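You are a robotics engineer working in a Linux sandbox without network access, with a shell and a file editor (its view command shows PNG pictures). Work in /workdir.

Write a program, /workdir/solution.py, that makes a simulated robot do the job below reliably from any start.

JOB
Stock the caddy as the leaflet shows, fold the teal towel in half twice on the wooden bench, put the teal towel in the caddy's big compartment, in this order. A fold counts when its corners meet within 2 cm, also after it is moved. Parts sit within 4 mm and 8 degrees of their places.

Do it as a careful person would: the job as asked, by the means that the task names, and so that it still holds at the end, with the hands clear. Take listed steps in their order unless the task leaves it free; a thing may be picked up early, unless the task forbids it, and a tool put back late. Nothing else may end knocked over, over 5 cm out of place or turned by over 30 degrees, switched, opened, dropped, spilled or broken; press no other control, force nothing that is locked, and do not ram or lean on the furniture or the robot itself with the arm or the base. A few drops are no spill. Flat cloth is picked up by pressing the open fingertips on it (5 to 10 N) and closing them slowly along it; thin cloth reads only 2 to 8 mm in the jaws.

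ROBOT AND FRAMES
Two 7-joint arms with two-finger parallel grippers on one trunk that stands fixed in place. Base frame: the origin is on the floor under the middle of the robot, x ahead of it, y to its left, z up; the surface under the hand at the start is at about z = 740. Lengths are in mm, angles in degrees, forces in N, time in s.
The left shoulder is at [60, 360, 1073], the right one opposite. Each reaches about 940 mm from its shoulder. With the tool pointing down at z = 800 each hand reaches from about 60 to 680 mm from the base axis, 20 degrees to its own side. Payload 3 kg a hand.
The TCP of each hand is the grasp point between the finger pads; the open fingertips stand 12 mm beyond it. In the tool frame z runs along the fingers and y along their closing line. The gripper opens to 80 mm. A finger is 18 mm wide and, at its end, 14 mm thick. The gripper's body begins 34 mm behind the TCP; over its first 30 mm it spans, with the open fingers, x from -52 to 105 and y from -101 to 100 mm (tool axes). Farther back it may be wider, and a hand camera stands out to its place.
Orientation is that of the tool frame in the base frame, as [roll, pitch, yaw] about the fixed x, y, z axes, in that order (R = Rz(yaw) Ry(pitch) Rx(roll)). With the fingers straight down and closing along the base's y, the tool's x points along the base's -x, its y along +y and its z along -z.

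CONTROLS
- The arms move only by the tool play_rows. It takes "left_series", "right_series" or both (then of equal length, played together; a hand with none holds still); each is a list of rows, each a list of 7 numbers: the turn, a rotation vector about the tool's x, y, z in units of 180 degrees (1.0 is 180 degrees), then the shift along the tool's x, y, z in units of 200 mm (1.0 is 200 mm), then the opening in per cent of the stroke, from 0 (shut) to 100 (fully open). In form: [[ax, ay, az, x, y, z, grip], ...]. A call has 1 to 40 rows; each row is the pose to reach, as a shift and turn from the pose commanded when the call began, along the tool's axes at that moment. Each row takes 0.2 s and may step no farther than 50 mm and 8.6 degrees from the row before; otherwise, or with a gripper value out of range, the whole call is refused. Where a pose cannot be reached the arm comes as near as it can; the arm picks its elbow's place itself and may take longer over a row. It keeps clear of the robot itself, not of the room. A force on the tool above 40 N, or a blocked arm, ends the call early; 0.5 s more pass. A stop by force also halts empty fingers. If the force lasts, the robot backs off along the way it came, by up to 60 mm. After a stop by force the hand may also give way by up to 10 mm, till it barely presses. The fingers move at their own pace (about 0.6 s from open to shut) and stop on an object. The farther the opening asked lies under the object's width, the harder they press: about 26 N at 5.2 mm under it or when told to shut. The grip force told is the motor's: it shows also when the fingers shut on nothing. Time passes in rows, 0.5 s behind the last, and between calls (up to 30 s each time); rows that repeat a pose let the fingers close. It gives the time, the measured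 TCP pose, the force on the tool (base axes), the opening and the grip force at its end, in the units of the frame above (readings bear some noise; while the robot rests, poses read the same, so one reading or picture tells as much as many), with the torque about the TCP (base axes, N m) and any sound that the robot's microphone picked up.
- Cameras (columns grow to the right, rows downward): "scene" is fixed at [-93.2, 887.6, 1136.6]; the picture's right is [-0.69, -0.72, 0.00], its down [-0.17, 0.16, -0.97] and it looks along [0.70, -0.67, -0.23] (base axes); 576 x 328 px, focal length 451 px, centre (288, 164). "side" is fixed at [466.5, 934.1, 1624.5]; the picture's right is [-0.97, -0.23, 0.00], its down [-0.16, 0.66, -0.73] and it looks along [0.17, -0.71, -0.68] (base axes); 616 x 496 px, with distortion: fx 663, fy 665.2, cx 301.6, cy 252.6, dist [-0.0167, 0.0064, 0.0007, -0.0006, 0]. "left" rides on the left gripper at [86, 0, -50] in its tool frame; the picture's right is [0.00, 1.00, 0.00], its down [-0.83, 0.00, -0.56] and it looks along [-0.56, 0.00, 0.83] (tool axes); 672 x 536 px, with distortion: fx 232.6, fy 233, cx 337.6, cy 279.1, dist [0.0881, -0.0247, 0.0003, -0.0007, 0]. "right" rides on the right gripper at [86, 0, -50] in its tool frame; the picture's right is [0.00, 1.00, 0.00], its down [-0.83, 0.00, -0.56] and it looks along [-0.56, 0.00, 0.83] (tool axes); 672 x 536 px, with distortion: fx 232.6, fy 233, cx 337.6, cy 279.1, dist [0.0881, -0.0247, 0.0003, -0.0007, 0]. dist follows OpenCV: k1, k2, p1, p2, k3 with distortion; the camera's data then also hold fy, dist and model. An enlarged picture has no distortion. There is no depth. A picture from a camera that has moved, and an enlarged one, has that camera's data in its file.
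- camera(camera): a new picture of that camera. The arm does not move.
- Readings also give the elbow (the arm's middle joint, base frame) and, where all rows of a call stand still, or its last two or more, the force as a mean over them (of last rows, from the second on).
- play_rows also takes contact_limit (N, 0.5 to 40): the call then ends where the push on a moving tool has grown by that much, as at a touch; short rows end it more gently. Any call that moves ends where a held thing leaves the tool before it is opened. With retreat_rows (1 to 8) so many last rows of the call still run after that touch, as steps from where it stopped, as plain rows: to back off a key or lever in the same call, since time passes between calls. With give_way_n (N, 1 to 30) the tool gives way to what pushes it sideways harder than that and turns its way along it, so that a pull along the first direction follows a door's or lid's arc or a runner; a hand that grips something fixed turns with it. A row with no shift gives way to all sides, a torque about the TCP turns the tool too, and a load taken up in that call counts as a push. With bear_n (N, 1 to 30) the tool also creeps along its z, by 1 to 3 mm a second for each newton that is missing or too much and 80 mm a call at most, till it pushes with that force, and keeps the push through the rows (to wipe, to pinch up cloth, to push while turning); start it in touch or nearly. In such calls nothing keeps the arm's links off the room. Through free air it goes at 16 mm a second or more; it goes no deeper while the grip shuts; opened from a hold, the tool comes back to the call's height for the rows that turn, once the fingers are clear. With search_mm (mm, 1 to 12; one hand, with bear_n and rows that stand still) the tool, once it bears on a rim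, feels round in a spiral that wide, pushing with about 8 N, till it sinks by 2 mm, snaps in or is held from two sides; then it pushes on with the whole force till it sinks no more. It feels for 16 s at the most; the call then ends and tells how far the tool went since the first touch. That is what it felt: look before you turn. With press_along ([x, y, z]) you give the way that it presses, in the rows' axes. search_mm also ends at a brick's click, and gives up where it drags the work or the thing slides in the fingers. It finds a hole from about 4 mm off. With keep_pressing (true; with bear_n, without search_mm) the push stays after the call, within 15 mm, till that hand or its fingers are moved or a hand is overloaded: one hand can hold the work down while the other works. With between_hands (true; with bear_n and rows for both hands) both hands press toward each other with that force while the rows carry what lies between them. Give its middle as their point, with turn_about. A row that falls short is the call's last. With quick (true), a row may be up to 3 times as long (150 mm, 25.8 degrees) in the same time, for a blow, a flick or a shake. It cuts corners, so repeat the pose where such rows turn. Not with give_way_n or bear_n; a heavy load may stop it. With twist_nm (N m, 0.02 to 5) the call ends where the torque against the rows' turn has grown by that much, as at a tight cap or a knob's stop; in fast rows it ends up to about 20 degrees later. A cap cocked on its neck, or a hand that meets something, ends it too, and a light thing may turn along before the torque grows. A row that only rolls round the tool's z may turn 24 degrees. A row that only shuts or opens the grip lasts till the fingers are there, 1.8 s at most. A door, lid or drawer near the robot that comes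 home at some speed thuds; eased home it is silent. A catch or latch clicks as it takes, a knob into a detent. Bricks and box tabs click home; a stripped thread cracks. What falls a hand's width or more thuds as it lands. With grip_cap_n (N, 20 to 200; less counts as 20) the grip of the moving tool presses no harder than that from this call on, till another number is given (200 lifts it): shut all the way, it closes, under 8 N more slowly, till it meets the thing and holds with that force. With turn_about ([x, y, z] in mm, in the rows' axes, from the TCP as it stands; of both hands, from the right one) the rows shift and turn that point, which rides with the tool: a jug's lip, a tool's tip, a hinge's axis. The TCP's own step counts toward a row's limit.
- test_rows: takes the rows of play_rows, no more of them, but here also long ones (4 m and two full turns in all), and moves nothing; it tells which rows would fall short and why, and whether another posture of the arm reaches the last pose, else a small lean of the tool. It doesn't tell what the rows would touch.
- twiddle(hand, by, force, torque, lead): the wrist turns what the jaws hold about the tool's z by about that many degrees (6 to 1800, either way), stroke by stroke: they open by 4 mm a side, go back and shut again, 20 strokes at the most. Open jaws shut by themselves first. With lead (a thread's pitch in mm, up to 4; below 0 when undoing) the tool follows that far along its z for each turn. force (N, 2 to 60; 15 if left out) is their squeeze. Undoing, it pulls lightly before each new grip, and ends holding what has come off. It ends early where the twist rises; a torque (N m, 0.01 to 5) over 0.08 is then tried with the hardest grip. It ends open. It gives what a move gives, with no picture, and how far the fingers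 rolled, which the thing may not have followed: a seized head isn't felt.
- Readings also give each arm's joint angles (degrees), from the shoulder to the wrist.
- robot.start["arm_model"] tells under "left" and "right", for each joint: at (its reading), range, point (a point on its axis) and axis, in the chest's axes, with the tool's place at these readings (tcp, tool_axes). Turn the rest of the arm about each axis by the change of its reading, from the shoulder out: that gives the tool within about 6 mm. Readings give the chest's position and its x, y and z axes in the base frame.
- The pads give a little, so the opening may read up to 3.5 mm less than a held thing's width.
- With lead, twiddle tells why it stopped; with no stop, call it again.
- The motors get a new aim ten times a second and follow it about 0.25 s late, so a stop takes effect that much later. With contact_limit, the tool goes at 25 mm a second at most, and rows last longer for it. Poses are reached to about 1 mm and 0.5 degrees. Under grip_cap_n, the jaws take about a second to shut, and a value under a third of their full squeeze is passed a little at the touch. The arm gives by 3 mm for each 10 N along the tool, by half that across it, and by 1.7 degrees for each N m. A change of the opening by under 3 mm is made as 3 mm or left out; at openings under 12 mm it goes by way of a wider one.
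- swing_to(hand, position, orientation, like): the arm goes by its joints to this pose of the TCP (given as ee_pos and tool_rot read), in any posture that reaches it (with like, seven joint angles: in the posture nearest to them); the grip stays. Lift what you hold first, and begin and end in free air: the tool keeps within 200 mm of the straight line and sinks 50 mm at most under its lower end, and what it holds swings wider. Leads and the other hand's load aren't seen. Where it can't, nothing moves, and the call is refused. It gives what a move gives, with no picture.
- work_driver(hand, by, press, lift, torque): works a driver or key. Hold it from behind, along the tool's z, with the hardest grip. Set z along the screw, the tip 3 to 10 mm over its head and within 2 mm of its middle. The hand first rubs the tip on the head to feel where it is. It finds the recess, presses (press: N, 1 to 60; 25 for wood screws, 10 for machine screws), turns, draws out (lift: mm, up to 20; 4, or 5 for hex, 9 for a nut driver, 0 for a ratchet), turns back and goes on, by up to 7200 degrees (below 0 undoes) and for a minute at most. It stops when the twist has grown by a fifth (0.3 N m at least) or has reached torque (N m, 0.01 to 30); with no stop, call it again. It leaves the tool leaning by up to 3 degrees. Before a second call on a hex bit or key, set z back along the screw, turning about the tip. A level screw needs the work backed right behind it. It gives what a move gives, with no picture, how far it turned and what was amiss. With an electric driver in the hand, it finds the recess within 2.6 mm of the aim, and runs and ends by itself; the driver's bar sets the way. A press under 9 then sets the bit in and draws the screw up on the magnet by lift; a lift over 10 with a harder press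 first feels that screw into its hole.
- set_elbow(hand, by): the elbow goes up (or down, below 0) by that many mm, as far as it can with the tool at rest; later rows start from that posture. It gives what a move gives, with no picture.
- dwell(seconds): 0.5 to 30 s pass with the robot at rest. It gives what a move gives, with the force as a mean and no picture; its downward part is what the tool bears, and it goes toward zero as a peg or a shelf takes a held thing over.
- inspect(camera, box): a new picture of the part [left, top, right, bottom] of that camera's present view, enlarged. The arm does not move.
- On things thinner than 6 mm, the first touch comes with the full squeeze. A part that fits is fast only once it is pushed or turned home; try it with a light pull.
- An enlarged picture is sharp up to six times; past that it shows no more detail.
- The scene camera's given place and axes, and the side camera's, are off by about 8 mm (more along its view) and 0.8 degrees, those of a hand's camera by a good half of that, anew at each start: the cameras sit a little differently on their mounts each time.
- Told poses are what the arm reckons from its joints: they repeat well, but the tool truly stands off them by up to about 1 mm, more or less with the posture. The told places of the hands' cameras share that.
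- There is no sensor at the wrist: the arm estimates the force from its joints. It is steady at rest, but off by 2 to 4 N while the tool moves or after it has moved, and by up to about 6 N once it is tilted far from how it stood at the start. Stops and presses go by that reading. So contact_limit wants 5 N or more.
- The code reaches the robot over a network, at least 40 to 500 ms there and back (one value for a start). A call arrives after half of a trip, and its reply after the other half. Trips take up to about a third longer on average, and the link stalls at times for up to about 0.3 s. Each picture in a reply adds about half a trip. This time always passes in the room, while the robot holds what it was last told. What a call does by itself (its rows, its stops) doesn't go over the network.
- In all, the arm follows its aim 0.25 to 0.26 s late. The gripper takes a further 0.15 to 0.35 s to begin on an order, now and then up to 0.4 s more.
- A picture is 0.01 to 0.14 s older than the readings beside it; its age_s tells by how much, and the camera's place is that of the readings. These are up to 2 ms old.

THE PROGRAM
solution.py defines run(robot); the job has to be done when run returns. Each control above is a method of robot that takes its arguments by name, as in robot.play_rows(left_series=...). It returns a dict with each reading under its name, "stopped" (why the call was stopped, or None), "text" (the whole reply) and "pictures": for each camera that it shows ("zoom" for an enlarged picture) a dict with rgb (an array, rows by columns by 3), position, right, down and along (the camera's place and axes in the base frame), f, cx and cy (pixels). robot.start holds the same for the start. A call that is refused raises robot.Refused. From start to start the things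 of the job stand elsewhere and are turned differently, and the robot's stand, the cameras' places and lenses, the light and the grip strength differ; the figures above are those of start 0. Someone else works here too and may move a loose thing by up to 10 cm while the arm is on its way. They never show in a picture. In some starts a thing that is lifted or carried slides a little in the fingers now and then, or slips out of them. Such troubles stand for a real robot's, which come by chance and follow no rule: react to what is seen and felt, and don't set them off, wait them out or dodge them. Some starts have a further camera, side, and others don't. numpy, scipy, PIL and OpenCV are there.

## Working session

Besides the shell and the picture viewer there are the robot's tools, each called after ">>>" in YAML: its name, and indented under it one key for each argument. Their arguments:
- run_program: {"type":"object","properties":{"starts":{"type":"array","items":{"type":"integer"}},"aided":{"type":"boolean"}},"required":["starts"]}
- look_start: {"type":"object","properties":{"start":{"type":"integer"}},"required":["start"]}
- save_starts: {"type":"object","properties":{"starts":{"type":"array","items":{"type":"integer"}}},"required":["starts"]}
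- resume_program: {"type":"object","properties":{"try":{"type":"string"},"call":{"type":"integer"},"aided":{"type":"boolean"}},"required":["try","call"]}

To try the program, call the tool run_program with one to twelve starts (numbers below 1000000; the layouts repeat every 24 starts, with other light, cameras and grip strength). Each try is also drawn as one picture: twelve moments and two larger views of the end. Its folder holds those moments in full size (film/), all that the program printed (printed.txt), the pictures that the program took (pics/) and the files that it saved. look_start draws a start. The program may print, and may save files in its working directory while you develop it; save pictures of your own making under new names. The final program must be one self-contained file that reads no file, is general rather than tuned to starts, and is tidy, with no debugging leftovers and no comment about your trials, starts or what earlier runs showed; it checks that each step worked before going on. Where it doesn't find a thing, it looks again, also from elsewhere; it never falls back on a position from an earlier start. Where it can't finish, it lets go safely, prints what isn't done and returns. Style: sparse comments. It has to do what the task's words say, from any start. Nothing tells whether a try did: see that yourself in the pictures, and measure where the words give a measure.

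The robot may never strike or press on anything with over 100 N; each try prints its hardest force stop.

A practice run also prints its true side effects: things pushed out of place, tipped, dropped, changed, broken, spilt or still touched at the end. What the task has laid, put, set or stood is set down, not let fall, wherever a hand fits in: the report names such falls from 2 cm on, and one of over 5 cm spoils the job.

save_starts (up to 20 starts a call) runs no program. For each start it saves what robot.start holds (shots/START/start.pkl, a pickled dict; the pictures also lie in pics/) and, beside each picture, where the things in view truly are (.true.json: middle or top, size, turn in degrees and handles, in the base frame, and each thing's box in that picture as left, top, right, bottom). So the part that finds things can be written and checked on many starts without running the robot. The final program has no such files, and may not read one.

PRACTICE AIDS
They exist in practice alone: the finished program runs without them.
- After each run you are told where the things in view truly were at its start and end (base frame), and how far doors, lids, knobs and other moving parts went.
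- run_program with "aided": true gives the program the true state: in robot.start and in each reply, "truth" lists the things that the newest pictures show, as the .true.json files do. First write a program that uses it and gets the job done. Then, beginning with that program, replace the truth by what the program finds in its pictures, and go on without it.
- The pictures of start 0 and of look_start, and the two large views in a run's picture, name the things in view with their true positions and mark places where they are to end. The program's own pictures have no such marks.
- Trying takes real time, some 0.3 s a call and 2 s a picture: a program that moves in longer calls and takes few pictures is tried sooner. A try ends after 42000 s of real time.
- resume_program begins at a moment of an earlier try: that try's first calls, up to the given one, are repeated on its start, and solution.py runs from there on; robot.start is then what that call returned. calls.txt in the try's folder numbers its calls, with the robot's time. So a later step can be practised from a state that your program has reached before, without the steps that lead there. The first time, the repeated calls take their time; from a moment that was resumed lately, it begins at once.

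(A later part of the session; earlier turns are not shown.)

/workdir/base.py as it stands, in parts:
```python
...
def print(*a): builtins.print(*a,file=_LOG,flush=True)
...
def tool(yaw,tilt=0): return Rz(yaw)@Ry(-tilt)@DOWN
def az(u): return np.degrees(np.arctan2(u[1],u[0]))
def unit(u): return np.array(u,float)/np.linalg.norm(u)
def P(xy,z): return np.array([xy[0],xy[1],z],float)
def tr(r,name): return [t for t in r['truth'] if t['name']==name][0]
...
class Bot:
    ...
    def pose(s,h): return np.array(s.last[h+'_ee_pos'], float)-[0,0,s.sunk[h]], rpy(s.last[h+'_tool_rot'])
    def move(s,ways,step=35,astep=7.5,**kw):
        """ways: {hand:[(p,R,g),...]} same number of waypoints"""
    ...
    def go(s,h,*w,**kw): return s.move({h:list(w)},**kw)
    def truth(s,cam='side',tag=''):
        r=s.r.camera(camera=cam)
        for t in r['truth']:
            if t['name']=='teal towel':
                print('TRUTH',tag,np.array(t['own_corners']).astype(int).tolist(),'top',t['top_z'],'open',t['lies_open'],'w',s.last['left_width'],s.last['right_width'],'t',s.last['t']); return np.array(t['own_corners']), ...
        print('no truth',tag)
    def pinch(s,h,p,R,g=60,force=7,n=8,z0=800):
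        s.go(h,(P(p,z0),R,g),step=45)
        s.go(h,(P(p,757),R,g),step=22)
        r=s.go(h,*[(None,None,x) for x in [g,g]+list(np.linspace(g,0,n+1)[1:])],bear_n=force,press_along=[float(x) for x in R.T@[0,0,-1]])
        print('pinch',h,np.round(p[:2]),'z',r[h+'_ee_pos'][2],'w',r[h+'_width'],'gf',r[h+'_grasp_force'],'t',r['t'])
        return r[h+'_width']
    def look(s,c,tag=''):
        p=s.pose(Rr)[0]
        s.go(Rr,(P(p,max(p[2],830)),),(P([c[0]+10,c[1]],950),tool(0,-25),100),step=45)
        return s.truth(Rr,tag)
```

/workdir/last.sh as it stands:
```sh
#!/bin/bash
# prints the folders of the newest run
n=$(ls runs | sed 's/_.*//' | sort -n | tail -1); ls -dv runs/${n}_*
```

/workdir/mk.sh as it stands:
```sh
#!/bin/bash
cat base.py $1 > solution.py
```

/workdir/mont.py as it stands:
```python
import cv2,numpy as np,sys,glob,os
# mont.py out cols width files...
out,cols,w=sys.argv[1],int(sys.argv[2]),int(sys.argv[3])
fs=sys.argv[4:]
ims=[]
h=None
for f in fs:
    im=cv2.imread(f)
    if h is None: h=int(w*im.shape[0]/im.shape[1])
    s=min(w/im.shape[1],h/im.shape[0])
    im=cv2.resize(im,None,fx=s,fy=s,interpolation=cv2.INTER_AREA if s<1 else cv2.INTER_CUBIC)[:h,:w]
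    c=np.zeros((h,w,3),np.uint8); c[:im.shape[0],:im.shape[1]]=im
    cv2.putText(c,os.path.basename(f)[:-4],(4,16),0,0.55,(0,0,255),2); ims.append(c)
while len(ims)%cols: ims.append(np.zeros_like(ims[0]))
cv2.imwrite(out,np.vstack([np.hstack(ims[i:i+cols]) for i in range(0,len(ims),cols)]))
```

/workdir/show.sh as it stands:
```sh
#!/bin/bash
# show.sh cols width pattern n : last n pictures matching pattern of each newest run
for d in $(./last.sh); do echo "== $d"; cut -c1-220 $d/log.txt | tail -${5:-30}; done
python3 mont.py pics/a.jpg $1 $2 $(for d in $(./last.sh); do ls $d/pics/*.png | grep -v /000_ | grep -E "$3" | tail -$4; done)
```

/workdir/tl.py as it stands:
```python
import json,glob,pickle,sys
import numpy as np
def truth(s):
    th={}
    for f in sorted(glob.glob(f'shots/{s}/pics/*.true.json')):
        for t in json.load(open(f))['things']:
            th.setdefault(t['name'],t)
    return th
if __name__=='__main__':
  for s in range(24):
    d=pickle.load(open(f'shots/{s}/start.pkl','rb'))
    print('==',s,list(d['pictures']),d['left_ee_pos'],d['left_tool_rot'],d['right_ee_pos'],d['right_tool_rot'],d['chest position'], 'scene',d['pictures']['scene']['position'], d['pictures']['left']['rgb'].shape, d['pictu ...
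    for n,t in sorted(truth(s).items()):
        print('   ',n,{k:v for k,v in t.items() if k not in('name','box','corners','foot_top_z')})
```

View /workdir/pics/a.jpg

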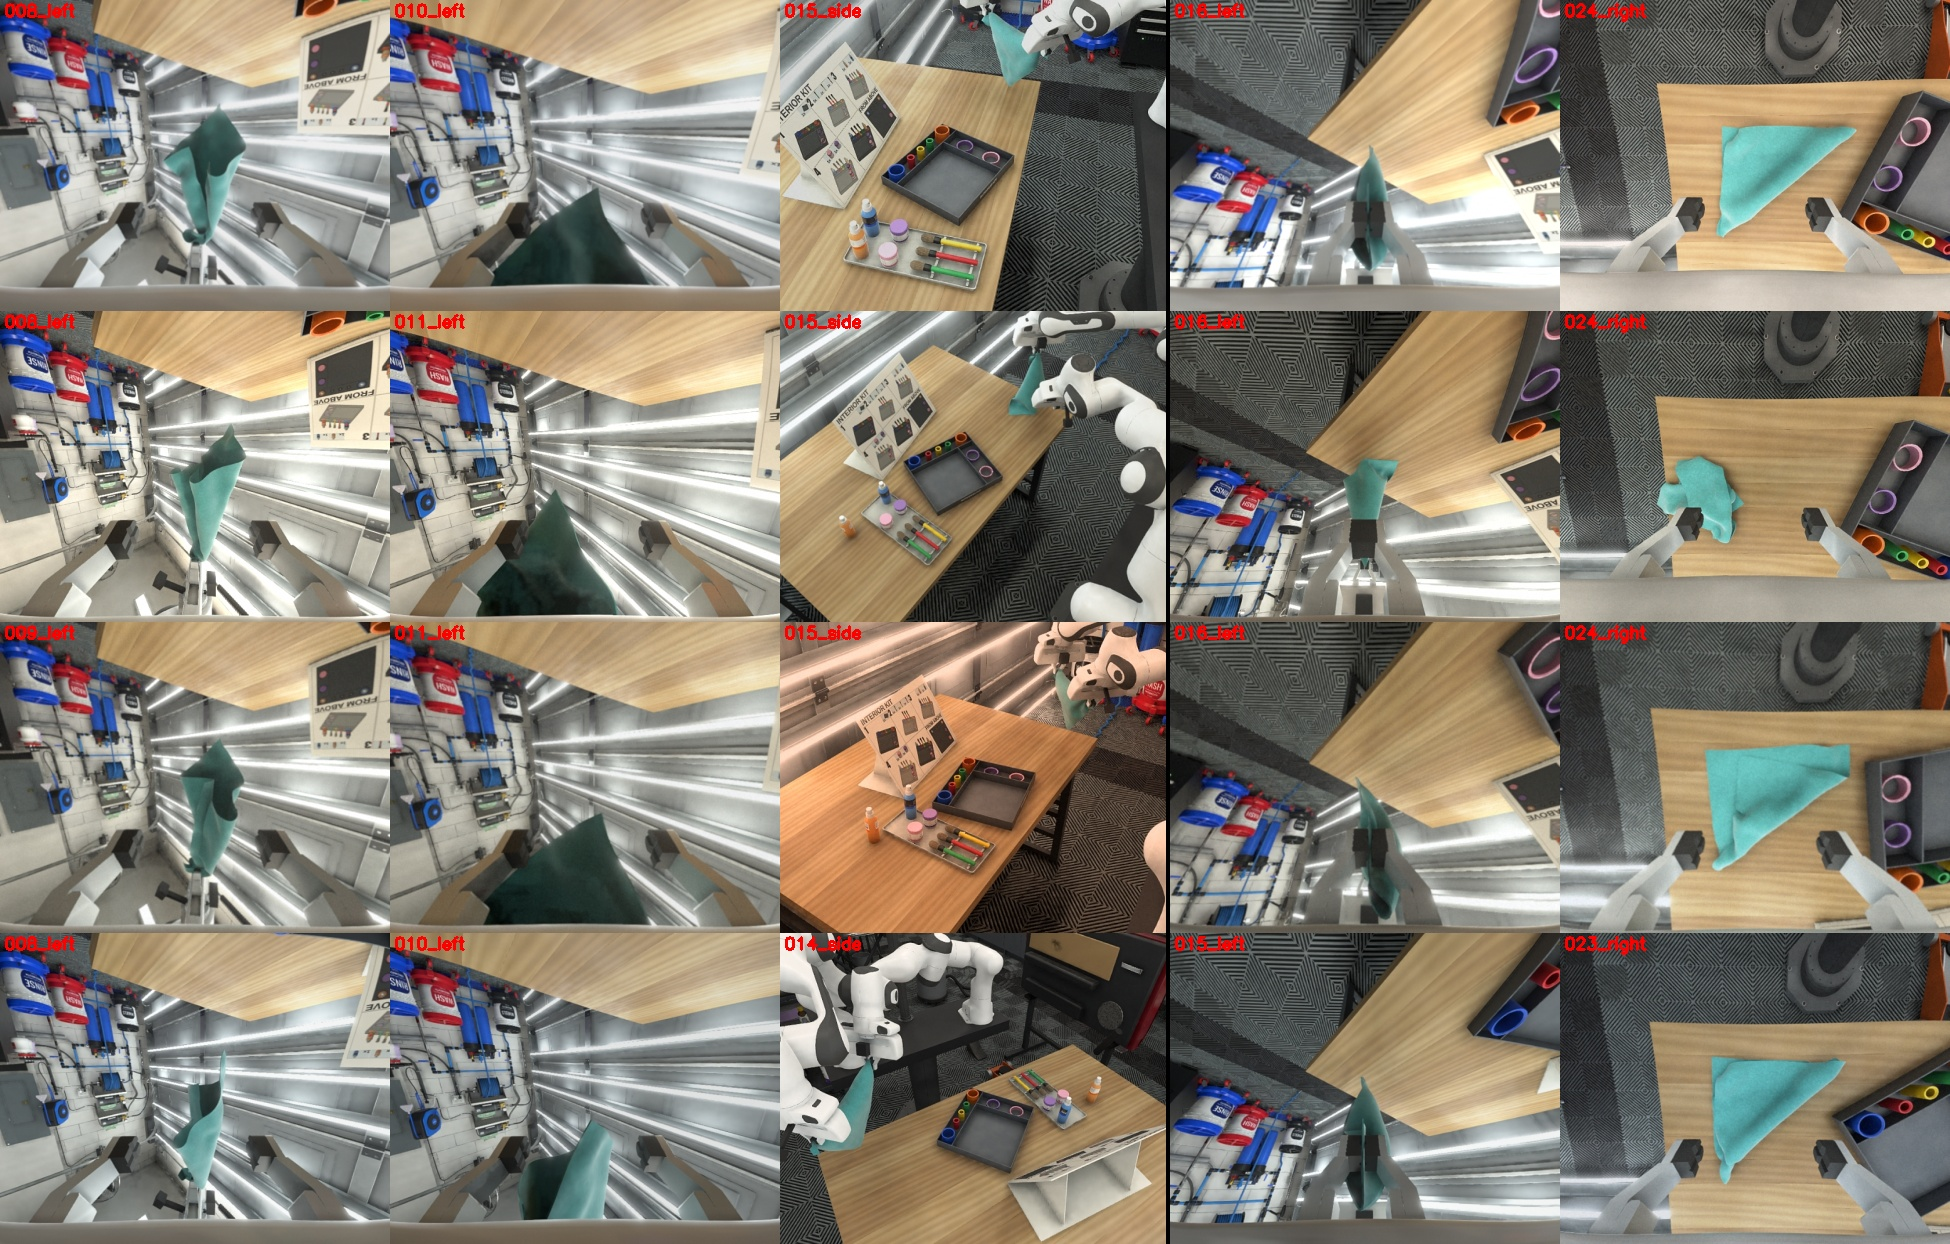

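```bash
cd /workdir
python3 -c "
import cv2,numpy as np
ims=[cv2.resize(cv2.imread(f)[170:430,230:550],None,fx=2,fy=2,interpolation=cv2.INTER_CUBIC) for f in ('runs/008_start0/pics/024_right.png','runs/008_start14/pics/024_right.png','runs/008_start18/pics/023_right.png')]
cv2.imwrite('pics/a.jpg',np.hstack(ims))"
```

```text
(no output)
```

View /workdir/pics/a.jpg

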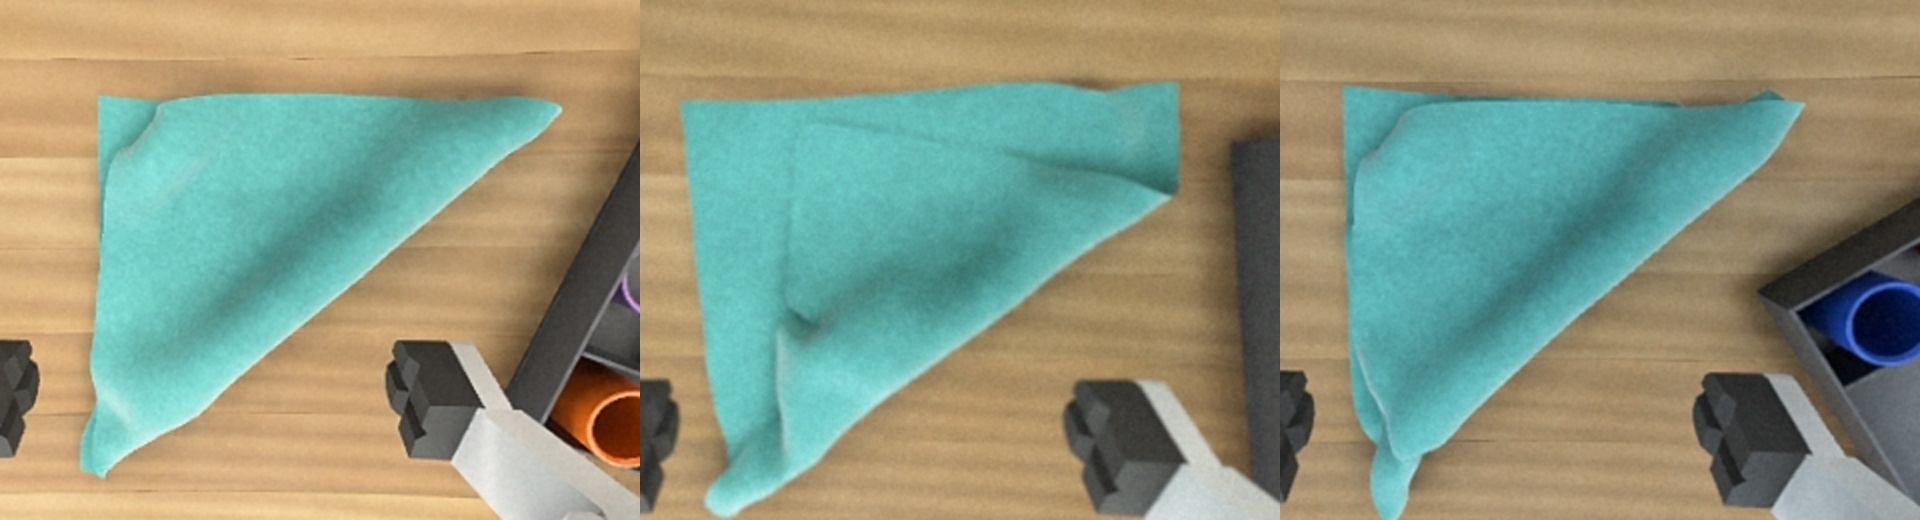

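```bash
cd /workdir; cat > lib4.py <<'E'
def to_triangle(b,robot):
    t=tr(robot.start,'teal towel'); be=tr(robot.start,'wooden bench')['top']
    x0,y0=be[0]-405,be[1]-615
    c=np.array(t['own_corners'][3]); m=np.array(t['centre'])
    u=unit((m-c)[:2])
    for d,g in ((40,70),(55,80)):
        p=c[:2]+u*d
        if b.pinch(Rr,p,tool(az(u)),g=g)>1: break
        b.go(Rr,(P(p,800),None,70))
    N=np.array([x0+150,y0+260]); u=unit([1,-1])
    b.go(Rr,P(p,800),(P(m,1000),tool(30)),(P(N,1250),tool(130,0)),step=40)
    RL=tool(-50,75); w=RL[:,2]
    b.go(L,(P(N,930)-w*270,RL),step=45)
    cs,m=b.truth(L,'hang')
    tip=cs[np.argmin(cs[:,2])]; g=tip+unit(m-tip)*24
    b.go(L,g-w*90,g+w*3,step=30)
    b.go(L,*[(None,None,0)]*4)
    v=np.array([-1,-1])/2**.5
    D=np.linalg.norm(b.pose(L)[0]-b.pose(Rr)[0]); print('D',D,b.last['left_width'])
    A=np.array([x0+45,y0+330]); B=A+u*(D-5)
    M=(A+B)/2+v*100
    wl=[];wr=[]
    M0=(b.pose(L)[0]+b.pose(Rr)[0])/2
    for k in (1,2,3,4):
        a=np.radians(90-22.5*k); d=np.array([*(u*np.cos(a)),np.sin(a)])*(D/2-(10 if k<4 else 2))
        c=M0+(P(M,1010)-M0)*k/4
        wl.append((c-d,tool(-50+5*k/4,75-55*k/4))); wr.append((c+d,tool(135)))
    b.move({L:wl,Rr:wr},step=30)
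    b.truth('side','stretch')
    b.move({L:[P(A+v*150,950),(P(A+v*80,880),tool(-45,15)),P(A,765)],Rr:[P(B+v*150,950),P(B+v*80,880),P(B,765)]},step=25)
    b.go(Rr,*[(None,None,70)]*3)
    p=b.pose(Rr)[0]
    b.go(Rr,P(p,850),(P(p,900)+[-40,0,0],tool(60)),(P([x0+120,y0+90],900),tool(45,-10)))
    cs,m=b.truth(Rr,'tri')
    return x0,y0,A,B,cs
def to_flat(b,robot):
    x0,y0,A,B,cs=to_triangle(b,robot)
    v=np.array([-1,-1])/2**.5
    k=np.argmax(cs[:,:2]@v); c=cs[k][:2]
    u=unit(unit(cs[(k+1)%4][:2]-c)+unit(cs[k-1][:2]-c))
    for d,g in ((36,70),(48,80)):
        p=c+u*d
        if b.pinch(Rr,p,tool(az(u)),g=g)>1: break
        b.go(Rr,(P(p,800),None,70))
    W=np.linalg.norm((b.pose(L)[0]-b.pose(Rr)[0])[:2]); print('W',W)
    yl=y0+300
    b.move({L:[P(b.pose(L)[0],830),(P([x0+150,yl],1080),tool(-45,45))],Rr:[P(p,830),(P([x0+150,yl-W],1080),tool(45))]},step=30)
    b.truth('side','edge')
    xf=x0+245
    b.move({L:[(P([xf,yl],1030),tool(-45,55)),(P([xf-60,yl],960),tool(-45,45)),(P([x0+40,yl],780),tool(-45,15)),P([x0+30,yl],762)],
            Rr:[P([xf,yl-W],1030),P([xf-60,yl-W],960),P([x0+40,yl-W],780),P([x0+30,yl-W],762)]},step=25)
    b.move({h:[(None,None,70)]*3 for h in (L,Rr)})
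    p=b.pose(L)[0]; b.go(L,P(p,850),P(p,1000)+[-100,200,0],step=45)
    return x0,y0,b.look([x0+140,y0+190],'flat')[0]
E
cat lib4.py > p5.py; cat >> p5.py <<'E'
def run(robot):
    b=Bot(robot); to_flat(b,robot)
E
./mk.sh p5.py
```

```text
(no output)
```

>>> run_program:
  starts: [0,9,14,18]
  aided: true

```text
start 0: the program ran to its end; ended at 60 s after 24 calls; force stops 0; side effects: none; picture: runs/009_start0/film.png
truly, at the start (base frame, mm): grey caddy middle [726.0, 94.0, 762.0], turned -110.0 degrees; green brush middle [652.0, 425.0, 758.0], turned -90.0 degrees; red brush middle [652.0, 385.0, 758.0], turned -90.0 degrees; yellow brush middle [652.0, 345.0, 758.0], turned -90.0 degrees; orange bottle middle [858.0, 419.0, 805.0], turned -90.0 degrees; blue bottle middle [858.0, 351.0, 805.0], turned -90.0 degrees; purple jar middle [784.0, 349.0, 768.0], turned -90.0 degrees; pink jar middle [784.0, 421.0, 768.0], turned -90.0 degrees; teal towel middle [691.0, -304.0, 759.0], its own corners [[695.0, -267.0, 742.0], [781.0, -342.0, 741.0], [719.0, -344.0, 783.0], [552.0, -250.0, 741.0]], 34% lying open; wooden bench top [930.0, 150.0, 740.0], turned -90.0 degrees; caddy's big compartment top [712.0, 136.0, 744.0], turned -110.0 degrees
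truly, at the end (base frame, mm): grey caddy middle [726.0, 94.0, 762.0], turned -110.0 degrees; green brush middle [652.0, 425.0, 758.0], turned -90.0 degrees; red brush middle [652.0, 385.0, 758.0], turned -90.0 degrees; yellow brush middle [652.0, 345.0, 758.0], turned -90.0 degrees; orange bottle middle [858.0, 419.0, 805.0], turned -90.0 degrees; blue bottle middle [858.0, 351.0, 805.0], turned -90.0 degrees; purple jar middle [784.0, 349.0, 768.0], turned -90.0 degrees; pink jar middle [784.0, 421.0, 768.0], turned -90.0 degrees; teal towel middle [625.0, -305.0, 751.0], its own corners [[563.0, -363.0, 747.0], [548.0, -141.0, 750.0], [543.0, -387.0, 764.0], [746.0, -406.0, 741.0]], 41% lying open; wooden bench top [930.0, 150.0, 740.0], turned -90.0 degrees; caddy's big compartment top [712.0, 136.0, 744.0], turned -110.0 degrees

start 9: the program ran to its end; ended at 67 s after 24 calls; force stops 0; side effects: none; picture: runs/009_start9/film.png
truly, at the start (base frame, mm): grey caddy middle [795.0, 101.0, 762.0], turned -110.0 degrees; green brush middle [702.0, 425.0, 758.0], turned -90.0 degrees; red brush middle [702.0, 385.0, 758.0], turned -90.0 degrees; yellow brush middle [702.0, 345.0, 758.0], turned -90.0 degrees; orange bottle middle [916.0, 526.0, 801.0], turned 66.0 degrees; blue bottle middle [908.0, 351.0, 805.0], turned -90.0 degrees; purple jar middle [834.0, 349.0, 768.0], turned -90.0 degrees; pink jar middle [834.0, 421.0, 768.0], turned -90.0 degrees; teal towel middle [753.0, -281.0, 761.0], its own corners [[775.0, -280.0, 741.0], [816.0, -344.0, 756.0], [765.0, -334.0, 781.0], [689.0, -170.0, 741.0]], 28% lying open; wooden bench top [980.0, 150.0, 740.0], turned -90.0 degrees; caddy's big compartment top [780.0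, 144.0, 744.0], turned -110.0 degrees; white drying tray middle [780.0, 385.0, 749.0], turned -90.0 degrees
truly, at the end (base frame, mm): grey caddy middle [795.0, 101.0, 762.0], turned -110.0 degrees; green brush middle [702.0, 425.0, 758.0], turned -90.0 degrees; red brush middle [702.0, 385.0, 758.0], turned -90.0 degrees; yellow brush middle [702.0, 345.0, 758.0], turned -90.0 degrees; orange bottle middle [916.0, 526.0, 801.0], turned 66.0 degrees; blue bottle middle [908.0, 351.0, 805.0], turned -90.0 degrees; purple jar middle [834.0, 349.0, 768.0], turned -90.0 degrees; pink jar middle [834.0, 421.0, 768.0], turned -90.0 degrees; teal towel middle [679.0, -290.0, 750.0], its own corners [[593.0, -374.0, 743.0], [615.0, -114.0, 741.0], [588.0, -398.0, 742.0], [789.0, -375.0, 741.0]], 41% lying open; wooden bench top [980.0, 150.0, 740.0], turned -90.0 degrees; caddy's big compartment top [780.0, 144.0, 744.0], turned -110.0 degrees

start 14: the program ran to its end; ended at 58 s after 24 calls; force stops 0; side effects: none; picture: runs/009_start14/film.png
truly, at the start (base frame, mm): grey caddy middle [720.0, 16.0, 762.0], turned -79.0 degrees; green brush middle [652.0, 325.0, 758.0], turned -90.0 degrees; red brush middle [652.0, 285.0, 758.0], turned -90.0 degrees; yellow brush middle [652.0, 245.0, 758.0], turned -90.0 degrees; orange bottle middle [887.0, 391.0, 801.0], turned 49.0 degrees; blue bottle middle [858.0, 251.0, 805.0], turned -90.0 degrees; purple jar middle [784.0, 249.0, 768.0], turned -90.0 degrees; pink jar middle [784.0, 321.0, 768.0], turned -90.0 degrees; teal towel middle [744.0, -402.0, 759.0], its own corners [[762.0, -409.0, 741.0], [774.0, -503.0, 741.0], [735.0, -454.0, 781.0], [688.0, -275.0, 741.0]], 31%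 lying open; wooden bench top [930.0, 50.0, 740.0], turned -90.0 degrees; caddy's big compartment top [686.0, 45.0, 744.0], turned -79.0 degrees; white drying tray middle [730.0, 285.0, 749.0], turned -90.0 degrees
truly, at the end (base frame, mm): grey caddy middle [720.0, 16.0, 762.0], turned -79.0 degrees; green brush middle [652.0, 325.0, 758.0], turned -90.0 degrees; red brush middle [652.0, 285.0, 758.0], turned -90.0 degrees; yellow brush middle [652.0, 245.0, 758.0], turned -90.0 degrees; orange bottle middle [887.0, 391.0, 801.0], turned 49.0 degrees; blue bottle middle [858.0, 251.0, 805.0], turned -90.0 degrees; purple jar middle [784.0, 249.0, 768.0], turned -90.0 degrees; pink jar middle [784.0, 321.0, 768.0], turned -90.0 degrees; teal towel middle [795.0, -419.0, 753.0], its own corners [[731.0, -476.0, 773.0], [756.0, -262.0, 741.0], [715.0, -514.0, 741.0], [793.0, -475.0, 741.0]], 33% lying open; wooden bench top [930.0, 50.0, 740.0], turned -90.0 degrees; caddy's big compartment top [686.0, 45.0, 744.0], turned -79.0 degrees; caddy leaflet middle [1061.0, -2.0, 873.0], turned -81.0 degrees

start 18: the program ran to its end; ended at 54 s after 24 calls; force stops 0; side effects: none; picture: runs/009_start18/film.png
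truly, at the start (base frame, mm): grey caddy middle [738.0, -57.0, 762.0], turned 124.0 degrees; green brush middle [652.0, 275.0, 758.0], turned -90.0 degrees; red brush middle [652.0, 235.0, 758.0], turned -90.0 degrees; yellow brush middle [652.0, 195.0, 758.0], turned -90.0 degrees; orange bottle middle [839.0, 383.0, 801.0], turned 124.0 degrees; blue bottle middle [858.0, 201.0, 805.0], turned -90.0 degrees; purple jar middle [784.0, 199.0, 768.0], turned -90.0 degrees; pink jar middle [784.0, 271.0, 768.0], turned -90.0 degrees; teal towel middle [714.0, -494.0, 761.0], its own corners [[724.0, -475.0, 741.0], [806.0, -534.0, 741.0], [747.0, -526.0, 787.0], [582.0, -446.0, 741.0]], 31% lying open; wooden bench top [930.0, 0.0, 740.0], turned -90.0 degrees; caddy's big compartment top [780.0, -71.0, 744.0], turned 124.0 degrees; white drying tray middle [730.0, 235.0, 749.0], turned -90.0 degrees
truly, at the end (base frame, mm): grey caddy middle [738.0, -57.0, 762.0], turned 124.0 degrees; green brush middle [652.0, 275.0, 758.0], turned -90.0 degrees; red brush middle [652.0, 235.0, 758.0], turned -90.0 degrees; yellow brush middle [652.0, 195.0, 758.0], turned -90.0 degrees; orange bottle middle [839.0, 383.0, 801.0], turned 124.0 degrees; blue bottle middle [858.0, 201.0, 805.0], turned -90.0 degrees; purple jar middle [784.0, 199.0, 768.0], turned -90.0 degrees; pink jar middle [784.0, 271.0, 768.0], turned -90.0 degrees; teal towel middle [709.0, -406.0, 750.0], its own corners [[587.0, -477.0, 741.0], [603.0, -345.0, 741.0], [678.0, -270.0, 741.0], [792.0, -502.0, 741.0]], 42% lying open; wooden bench top [930.0, 0.0, 740.0], turned -90.0 degrees; caddy's big compartment top [780.0, -71.0, 744.0], turned 124.0 degrees
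```

```bash
cd /workdir; ./show.sh 5 390 . 5
```

```text
== runs/009_start0
pinch right [ 589. -264.] z 757.2 w 8.7 gf 25.1 t 6.0
TRUTH hang [[646, -196, 1024], [646, -150, 902], [669, -206, 987], [711, -221, 1221]] top 1248.0 open 0.18 w 79.9 2.7 t 15.8
D 325.6778316066354 2.0
TRUTH stretch [[596, -306, 853], [487, -188, 999], [609, -320, 793], [763, -445, 984]] top 1033.0 open 0.23 w 2.0 2.7 t 27.2
TRUTH tri [[593, -308, 743], [558, -119, 756], [571, -357, 741], [834, -384, 749]] top 799.0 open 0.43 w 2.0 56.1 t 37.0
pinch right [ 597. -332.] z 755.1 w 4.1 gf 25.8 t 44.8
W 197.5656852796052
TRUTH edge [[682, -356, 1066], [668, -153, 1062], [667, -369, 1092], [701, -392, 842]] top 1099.0 open 0.2 w 2.0 4.1 t 48.1
TRUTH flat [[563, -363, 747], [548, -141, 750], [543, -387, 764], [746, -406, 741]] top 778.0 open 0.41 w 56.4 79.9 t 59.6
== runs/009_start9
pinch right [ 709. -205.] z 754.1 w 2.3 gf 42.5 t 9.9
TRUTH hang [[710, -214, 1012], [705, -111, 907], [715, -228, 1015], [739, -202, 1202]] top 1248.0 open 0.2 w 80.0 2.1 t 19.8
D 331.6060765426351 1.9
TRUTH stretch [[657, -300, 834], [537, -192, 1003], [675, -321, 808], [797, -430, 966]] top 1037.0 open 0.21 w 1.9 2.1 t 28.8
TRUTH tri [[635, -326, 743], [608, -123, 760], [638, -358, 742], [878, -373, 741]] top 799.0 open 0.39 w 1.9 55.6 t 38.9
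pinch right [ 663. -332.] z 754.7 w 3.7 gf 8.5 t 50.3
W 199.65412592781544
TRUTH edge [[715, -375, 1065], [717, -157, 1066], [699, -384, 1076], [759, -360, 837]] top 1113.0 open 0.19 w 1.9 3.5 t 53.7
TRUTH flat [[593, -374, 743], [615, -114, 741], [588, -398, 742], [789, -375, 741]] top 787.0 open 0.41 w 55.7 80.0 t 66.7
== runs/009_start14
STOP stopped in row 9 (right hand): the held thing left the tool; the commanded pose is now the measured one
pinch right [ 704. -312.] z 755.4 w 7.1 gf 0.7 t 8.4
TRUTH hang [[646, -278, 1046], [721, -275, 931], [635, -283, 1011], [704, -326, 1229]] top 1265.0 open 0.15 w 80.0 2.5 t 20.3
D 303.0713942291487 1.2
TRUTH stretch [[593, -449, 831], [505, -296, 989], [638, -445, 784], [741, -534, 987]] top 1025.0 open 0.22 w 1.2 2.5 t 29.3
TRUTH tri [[579, -462, 762], [561, -233, 745], [610, -462, 741], [814, -475, 741]] top 780.0 open 0.46 w 1.2 56.4 t 38.9
pinch right [ 604. -436.] z 755.6 w 3.4 gf 36.4 t 45.1
W 205.19420069777803
TRUTH edge [[651, -494, 1096], [677, -272, 1057], [627, -509, 1044], [695, -456, 850]] top 1101.0 open 0.22 w 1.2 3.4 t 48.5
SHORT left [ 555. -265.  762.] [203.   1. 272.] [52.5, 78.7, -43.4, 25.0, 58.6, 30.3, -19.5]
SHORT right [ 555. -470.  762.] [215.   0. 268.] [-9.2, 33.2, 0.5, 77.0, 0.1, 69.9, -53.6]
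SHORT left [ 658.  -64. 1000.] [  98. -199.  -51.] [42.2, 79.2, -0.5, 30.1, 8.6, 17.1, -9.6]
TRUTH flat [[731, -476, 773], [756, -262, 741], [715, -514, 741], [793, -475, 741]] top 781.0 open 0.33 w 56.4 79.4 t 57.2
== runs/009_start18
pinch right [ 620. -460.] z 753.6 w 2.6 gf 29.2 t 6.8
TRUTH hang [[655, -382, 1058], [689, -272, 960], [718, -384, 1043], [709, -377, 1239]] top 1261.0 open 0.16 w 79.9 2.6 t 17.4
D 277.7957883050064 1.9
TRUTH stretch [[595, -462, 853], [488, -342, 1006], [642, -458, 812], [730, -570, 1005]] top 1039.0 open 0.25 w 1.9 2.6 t 25.4
TRUTH tri [[603, -453, 741], [558, -272, 761], [606, -494, 741], [797, -499, 757]] top 793.0 open 0.42 w 1.9 55.9 t 34.8
pinch right [ 629. -466.] z 754.9 w 2.2 gf 27.8 t 42.3
W 190.55922963740173
TRUTH edge [[661, -525, 1026], [668, -304, 1068], [702, -348, 839], [737, -527, 895]] top 1103.0 open 0.26 w 1.9 2.2 t 45.5
SHORT left [ 555. -315.  762.] [139.   1. 307.] [60.6, 78.5, -65.8, 24.2, 69.8, 44.2, -8.6]
SHORT right [ 555. -506.  762.] [158.   0. 297.] [-10.7, 22.2, -2.2, 89.9, 0.9, 68.3, -58.2]
SHORT left [ 594. -114. 1000.] [  98. -198. -105.] [50.1, 82.3, -10.0, 29.3, 10.5, 21.8, 0.0]
TRUTH flat [[587, -477, 741], [603, -345, 741], [678, -270, 741], [792, -502, 741]] top 788.0 open 0.42 w 55.9 79.9 t 54.1
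```

View /workdir/pics/a.jpg

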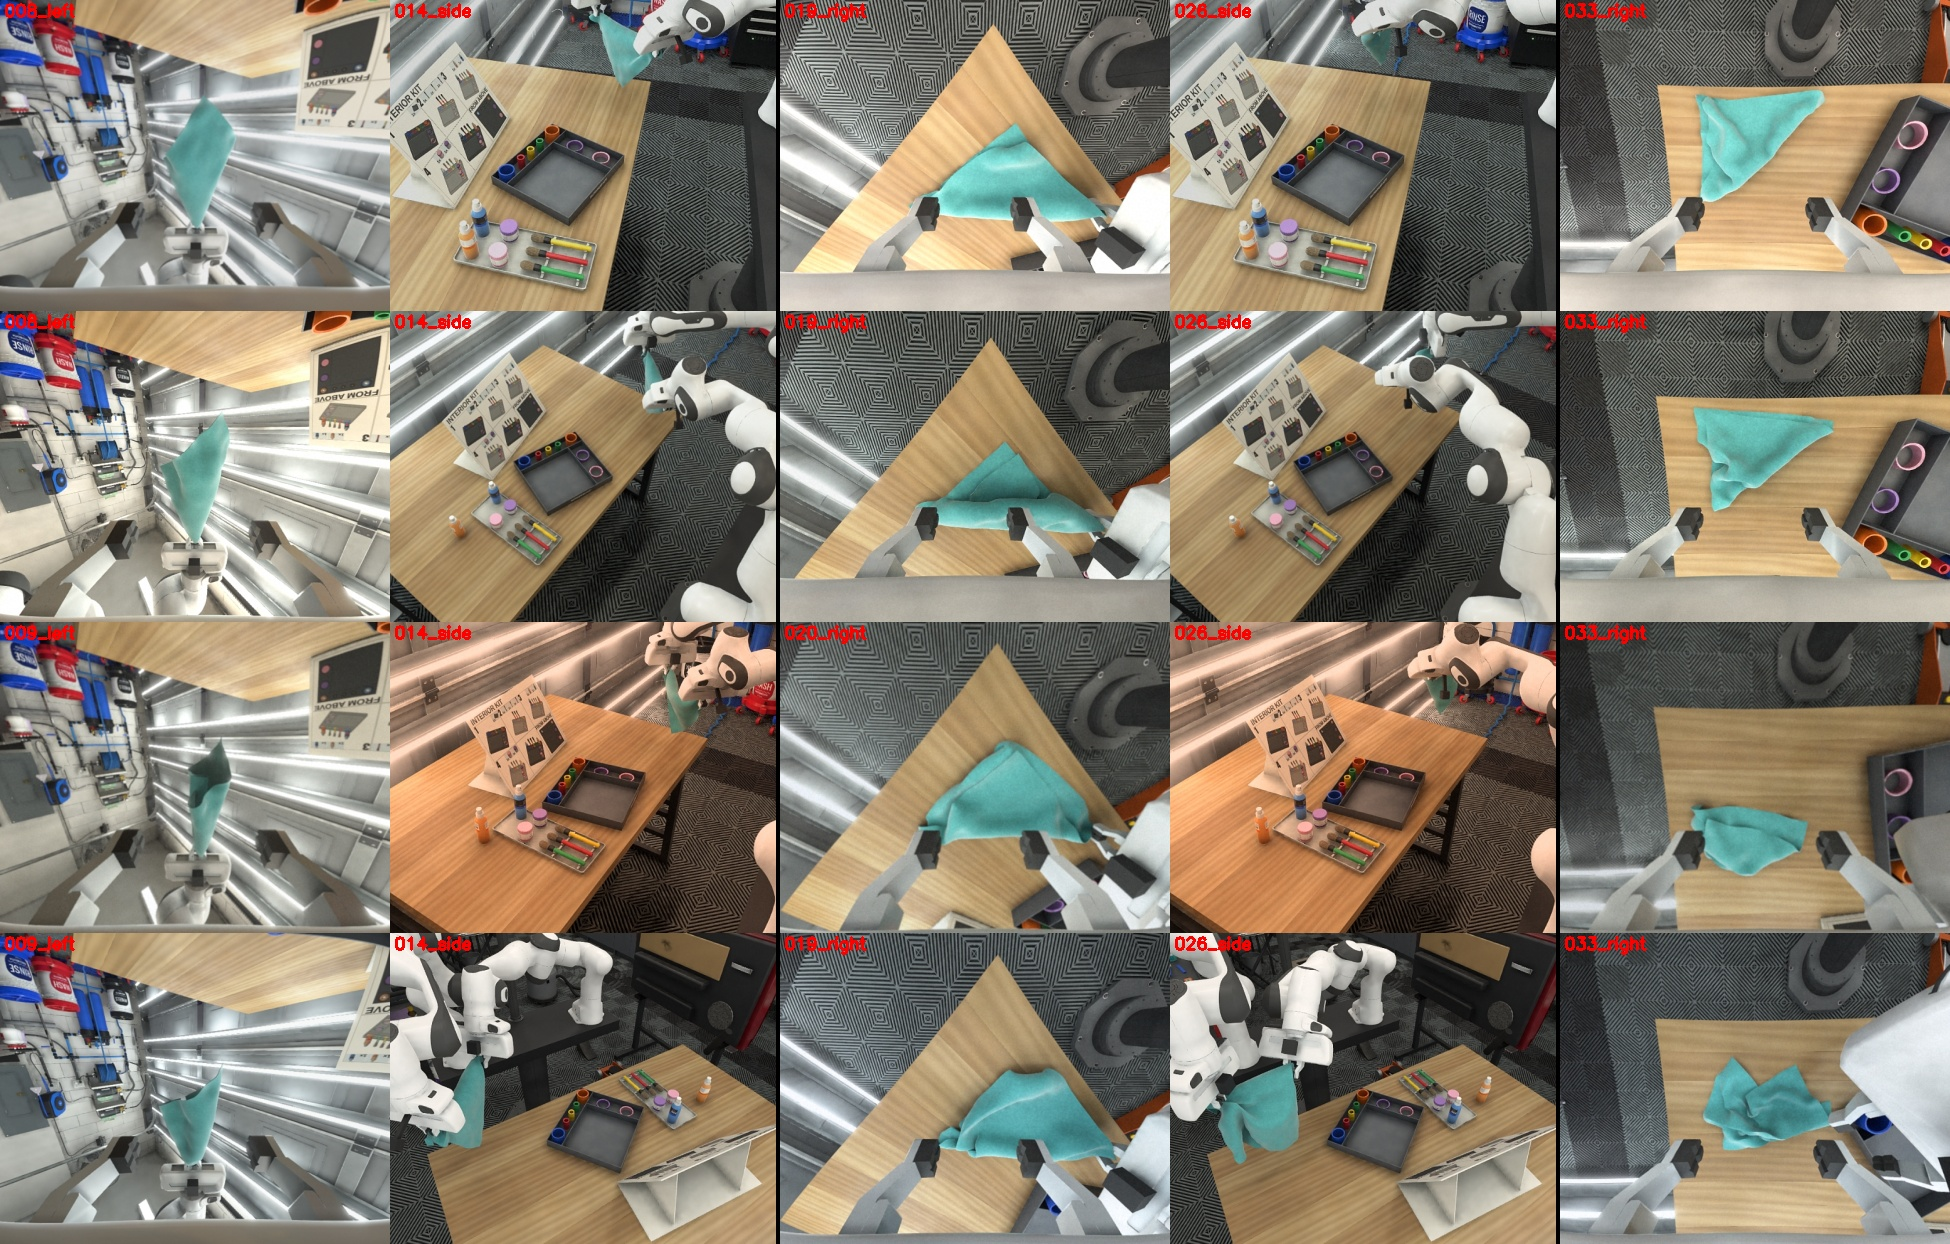

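```bash
cd /workdir
mkdir -p src; cat > src/a_core.py <<'E'
"""Stock the caddy as its leaflet shows, fold the teal towel twice and put it into the caddy."""
import cv2
import numpy as np
from scipy import ndimage
from scipy.optimize import least_squares
from scipy.spatial.transform import Rotation

LEFT, RIGHT = "left", "right"
SHOULDER = {LEFT: np.array([60.0, 360.0, 1073.0]), RIGHT: np.array([60.0, -360.0, 1073.0])}
BENCH_Z = 740.0
UP = np.array([0.0, 0.0, 1.0])
CAMERA_AT = np.array([86.0, 0.0, -50.0])


class Failed(Exception):
    pass


def note(*words):
    pass


# ---------------------------------------------------------------- geometry

def unit(v):
    v = np.asarray(v, float)
    return v / max(np.linalg.norm(v), 1e-9)


def dist(a, b):
    return float(np.linalg.norm(np.asarray(a, float) - b))


def at(xy, z):
    return np.array([xy[0], xy[1], z], float)


def heading(v):
    return float(np.degrees(np.arctan2(v[1], v[0])))


def toward(angle):
    return np.array([np.cos(np.radians(angle)), np.sin(np.radians(angle))])


def leftward(v):
    return np.array([-v[1], v[0]])


def wrap(angle):
    return (angle + 180.0) % 360.0 - 180.0


def about(axis, angle):
    return Rotation.from_euler(axis, angle, degrees=True).as_matrix()


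def turn_between(a, b):
    return float(np.degrees(Rotation.from_matrix(a.T @ b).magnitude()))


def tool(yaw, tilt=0.0):
    """Fingers down, camera on the side away from `yaw`; a tilt swings the fingers toward `yaw`."""
    return about("z", yaw) @ about("y", -tilt) @ np.diag([-1.0, 1.0, -1.0])


# ---------------------------------------------------------------- pictures

class View:
    """A picture with its camera. `mount` corrects the camera's place and turn, in its own axes."""

    def __init__(self, picture, mount=None):
        self.rgb = np.ascontiguousarray(picture["rgb"][:, :, :3])
        self.told_at = np.array(picture["position"], float)
        axes = np.array([picture["right"], picture["down"], picture["along"]], float).T
        self.told_axes = Rotation.from_matrix(axes).as_matrix()
        self.f = np.array([picture["f"], picture.get("fy", picture["f"])], float)
        self.c = np.array([picture["cx"], picture["cy"]], float) - 0.5
        self.lens = np.array(picture.get("dist", np.zeros(5)), float)
        self.remount(np.zeros(6) if mount is None else mount)

    def remount(self, mount):
        self.eye = self.told_at + self.told_axes @ mount[:3]
        self.axes = self.told_axes @ Rotation.from_rotvec(mount[3:], degrees=True).as_matrix()

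    def project(self, points):
        q = (np.asarray(points, float) - self.eye) @ self.axes
        depth = np.maximum(q[..., 2], 1e-3)
        x, y = q[..., 0] / depth, q[..., 1] / depth
        r2 = np.minimum(x * x + y * y, 4.0)
        k1, k2, p1, p2, k3 = self.lens
        gain = 1 + r2 * (k1 + r2 * (k2 + r2 * k3))
        u = x * gain + 2 * p1 * x * y + p2 * (r2 + 2 * x * x)
        v = y * gain + p1 * (r2 + 2 * y * y) + 2 * p2 * x * y
        return np.stack([u, v], -1) * self.f + self.c

    def rays(self, pixels):
        pixels = np.asarray(pixels, float)
        k = np.array([[self.f[0], 0, self.c[0]], [0, self.f[1], self.c[1]], [0, 0, 1]])
        xy = cv2.undistortPoints(pixels.reshape(-1, 1, 2), k, self.lens).reshape(-1, 2)
        d = np.column_stack([xy, np.ones(len(xy))]) @ self.axes.T
        return (d / np.linalg.norm(d, axis=1, keepdims=True)).reshape(pixels.shape[:-1] + (3,))

    def on_level(self, pixels, z):
        d = self.rays(pixels)
        return self.eye + d * ((z - self.eye[2]) / np.minimum(d[..., 2], -1e-3))[..., None]

    def sample(self, image, points):
        uv = self.project(points).astype(np.float32)
        return cv2.remap(image, uv[..., 0], uv[..., 1], cv2.INTER_LINEAR, borderValue=0)


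class Plan:
    """A grid on the bench: rows run along x, columns along y."""

    def __init__(self, low, high, pitch=1.0):
        self.low, self.pitch = np.array(low, float), pitch
        self.xy = np.stack(np.meshgrid(np.arange(low[0], high[0], pitch), np.arange(low[1], high[1], pitch),
                                       indexing="ij"), -1)

    def draw(self, view, image, z):
        return view.sample(image, np.dstack([self.xy, np.full(self.xy.shape[:2], z)]))

    def outline(self, mask):
        contours, _ = cv2.findContours(mask.astype(np.uint8), cv2.RETR_EXTERNAL, cv2.CHAIN_APPROX_NONE)
        if not contours:
            return None
        line = max(contours, key=cv2.contourArea)[:, 0, ::-1] * self.pitch + self.low
        return line if cv2.contourArea(line.astype(np.float32), True) > 0 else line[::-1]


def tealness(rgb):
    """Above 0.5 where the picture shows the towel."""
    r, g, b = cv2.split(cv2.GaussianBlur(rgb.astype(np.float32), (0, 0), 0.7))
    green = (g - r) / (g + r + 12)
    blue = (b - g) / (b + g + 12)
    return np.clip(np.minimum(green / 0.24, np.minimum((0.17 - blue) / 0.12, (blue + 0.26) / 0.16)), 0, 1)
E
cat > src/c_outline.py <<'E'


# ---------------------------------------------------------------- the towel's outline

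def resample(line, step=2.0):
    closed = np.vstack([line, line[:1]])
    closed = ndimage.gaussian_filter1d(closed[:-1].astype(float), 1.5, axis=0, mode="wrap")
    closed = np.vstack([closed, closed[:1]])
    s = np.r_[0, np.cumsum(np.linalg.norm(np.diff(closed, axis=0), axis=1))]
    t = np.arange(0, s[-1], step)
    return np.column_stack([np.interp(t, s, closed[:, 0]), np.interp(t, s, closed[:, 1])])


def fit_line(points):
    middle = points.mean(0)
    way = np.linalg.svd(points - middle, full_matrices=False)[2][0]
    way = way if way @ (points[-1] - points[0]) > 0 else -way
    return middle, way, float(np.abs((points - middle) @ leftward(way)).max())


def crossing(p, u, q, v):
    return p + u * ((q - p) @ leftward(v)) / (u @ leftward(v))


class Outline:
    """The towel's outline on the bench, counterclockwise, a point every 2 mm."""

    def __init__(self, line):
        self.points = resample(line)
        self.area = float(cv2.contourArea(self.points.astype(np.float32)))
        m = cv2.moments(self.points.astype(np.float32))
        self.middle = np.array([m["m10"], m["m01"]]) / max(m["m00"], 1e-6)

    def run(self, index, start, end):
        """The points from `start` to `end` mm along the outline, counted from a point."""
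        steps = np.arange(start // 2, end // 2, 1 if end > start else -1).astype(int)
        return self.points[(index + steps) % len(self.points)]

    def depth(self, p):
        return cv2.pointPolygonTest(self.points.astype(np.float32), (float(p[0]), float(p[1])), True)

    def straight(self, index, side):
        """How far an edge runs on from a corner without a kink."""
        length = 40
        while length < 320:
            if fit_line(self.run(index, side * 6, side * (length + 10)))[2] > 3 + 0.035 * length:
                break
            if fit_line(self.run(index, side * (length - 30), side * (length + 10)))[2] > 3.5:
                break
            length += 6
        return length

    def corners(self):
        """Sharp corners between straight edges, the likeliest true corner first."""
        p = self.points
        ahead, behind = np.roll(p, -9, 0) - p, p - np.roll(p, 9, 0)
        bend = np.degrees(np.arctan2(behind[:, 0] * ahead[:, 1] - behind[:, 1] * ahead[:, 0], (ahead * behind).sum(1)))
        found = []
        for i in np.flatnonzero((bend > 50) & (bend == ndimage.maximum_filter1d(bend, 17, mode="wrap"))):
            (pa, ua, ra), (pb, ub, rb) = fit_line(self.run(i, 6, 36)), fit_line(self.run(i, -6, -36))
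            angle = np.degrees(np.arccos(np.clip(ua @ ub, -1, 1)))
            if not 35 < angle < 135:
                continue
            tip = crossing(pa, ua, pb, ub)
            edges = {side: self.straight(i, side) for side in (1, -1)}
            doubt = abs(angle - 85) / 15 + dist(tip, p[i]) / 3 + (ra + rb) / 2
            score = (min(max(edges.values()), 120) + min(min(edges.values()), 120)) / 50 - doubt
            found.append(dict(index=i, tip=tip, inward=unit(ua + ub), angle=angle, edges=edges, score=score))
        return sorted(found, key=lambda c: -c["score"])

    def edge_at(self, index, along):
        """The edge's point `along` mm from a point, and the way into the cloth there."""
        middle, way, _ = fit_line(self.run(index, along - 34, along + 34))
        return middle, leftward(way)


def towel_outline(view, plan):
    mask = plan.draw(view, tealness(view.rgb), BENCH_Z + 2) > 0.4
    line = plan.outline(cv2.morphologyEx(mask.astype(np.uint8), cv2.MORPH_OPEN, np.ones((3, 3), np.uint8)))
    if line is None or cv2.contourArea(line.astype(np.float32)) < 4000:
        return None
    return Outline(line)
E
cat > t_out.py <<'E'
exec(open('src/a_core.py').read()+open('src/c_outline.py').read())
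from tl import *
ims=[]
for s in range(24):
    d=pickle.load(open(f'shots/{s}/start.pkl','rb')); t=truth(s)['teal towel']
    v=View(d['pictures']['right']); c=np.array(t['centre'][:2])
    pl=Plan(c-160,c+160); o=towel_outline(v,pl)
    im=pl.draw(v,v.rgb,742)[:,:,::-1].copy()
    px=lambda p:tuple(int(x) for x in (np.array(p[:2])-pl.low)[::-1])
    for p in o.points: im[px(p)[::-1]]=0
    for k,cn in enumerate(o.corners()):
        cv2.circle(im,px(cn['tip']),5,(0,0,255) if k==0 else (255,0,0),1)
        cv2.putText(im,f"{cn['score']:.1f} {cn['edges'][1]},{cn['edges'][-1]}",px(cn['tip']-[8,50]),0,0.4,(0,0,0),1)
    cv2.drawMarker(im,px(t['own_corners'][3]),(255,0,255),0,8)
    ims.append(im)
cv2.imwrite('pics/a.jpg',np.vstack([np.hstack(ims[i:i+6]) for i in range(0,24,6)]))
E
python3 t_out.py
```

```text
(no output)
```

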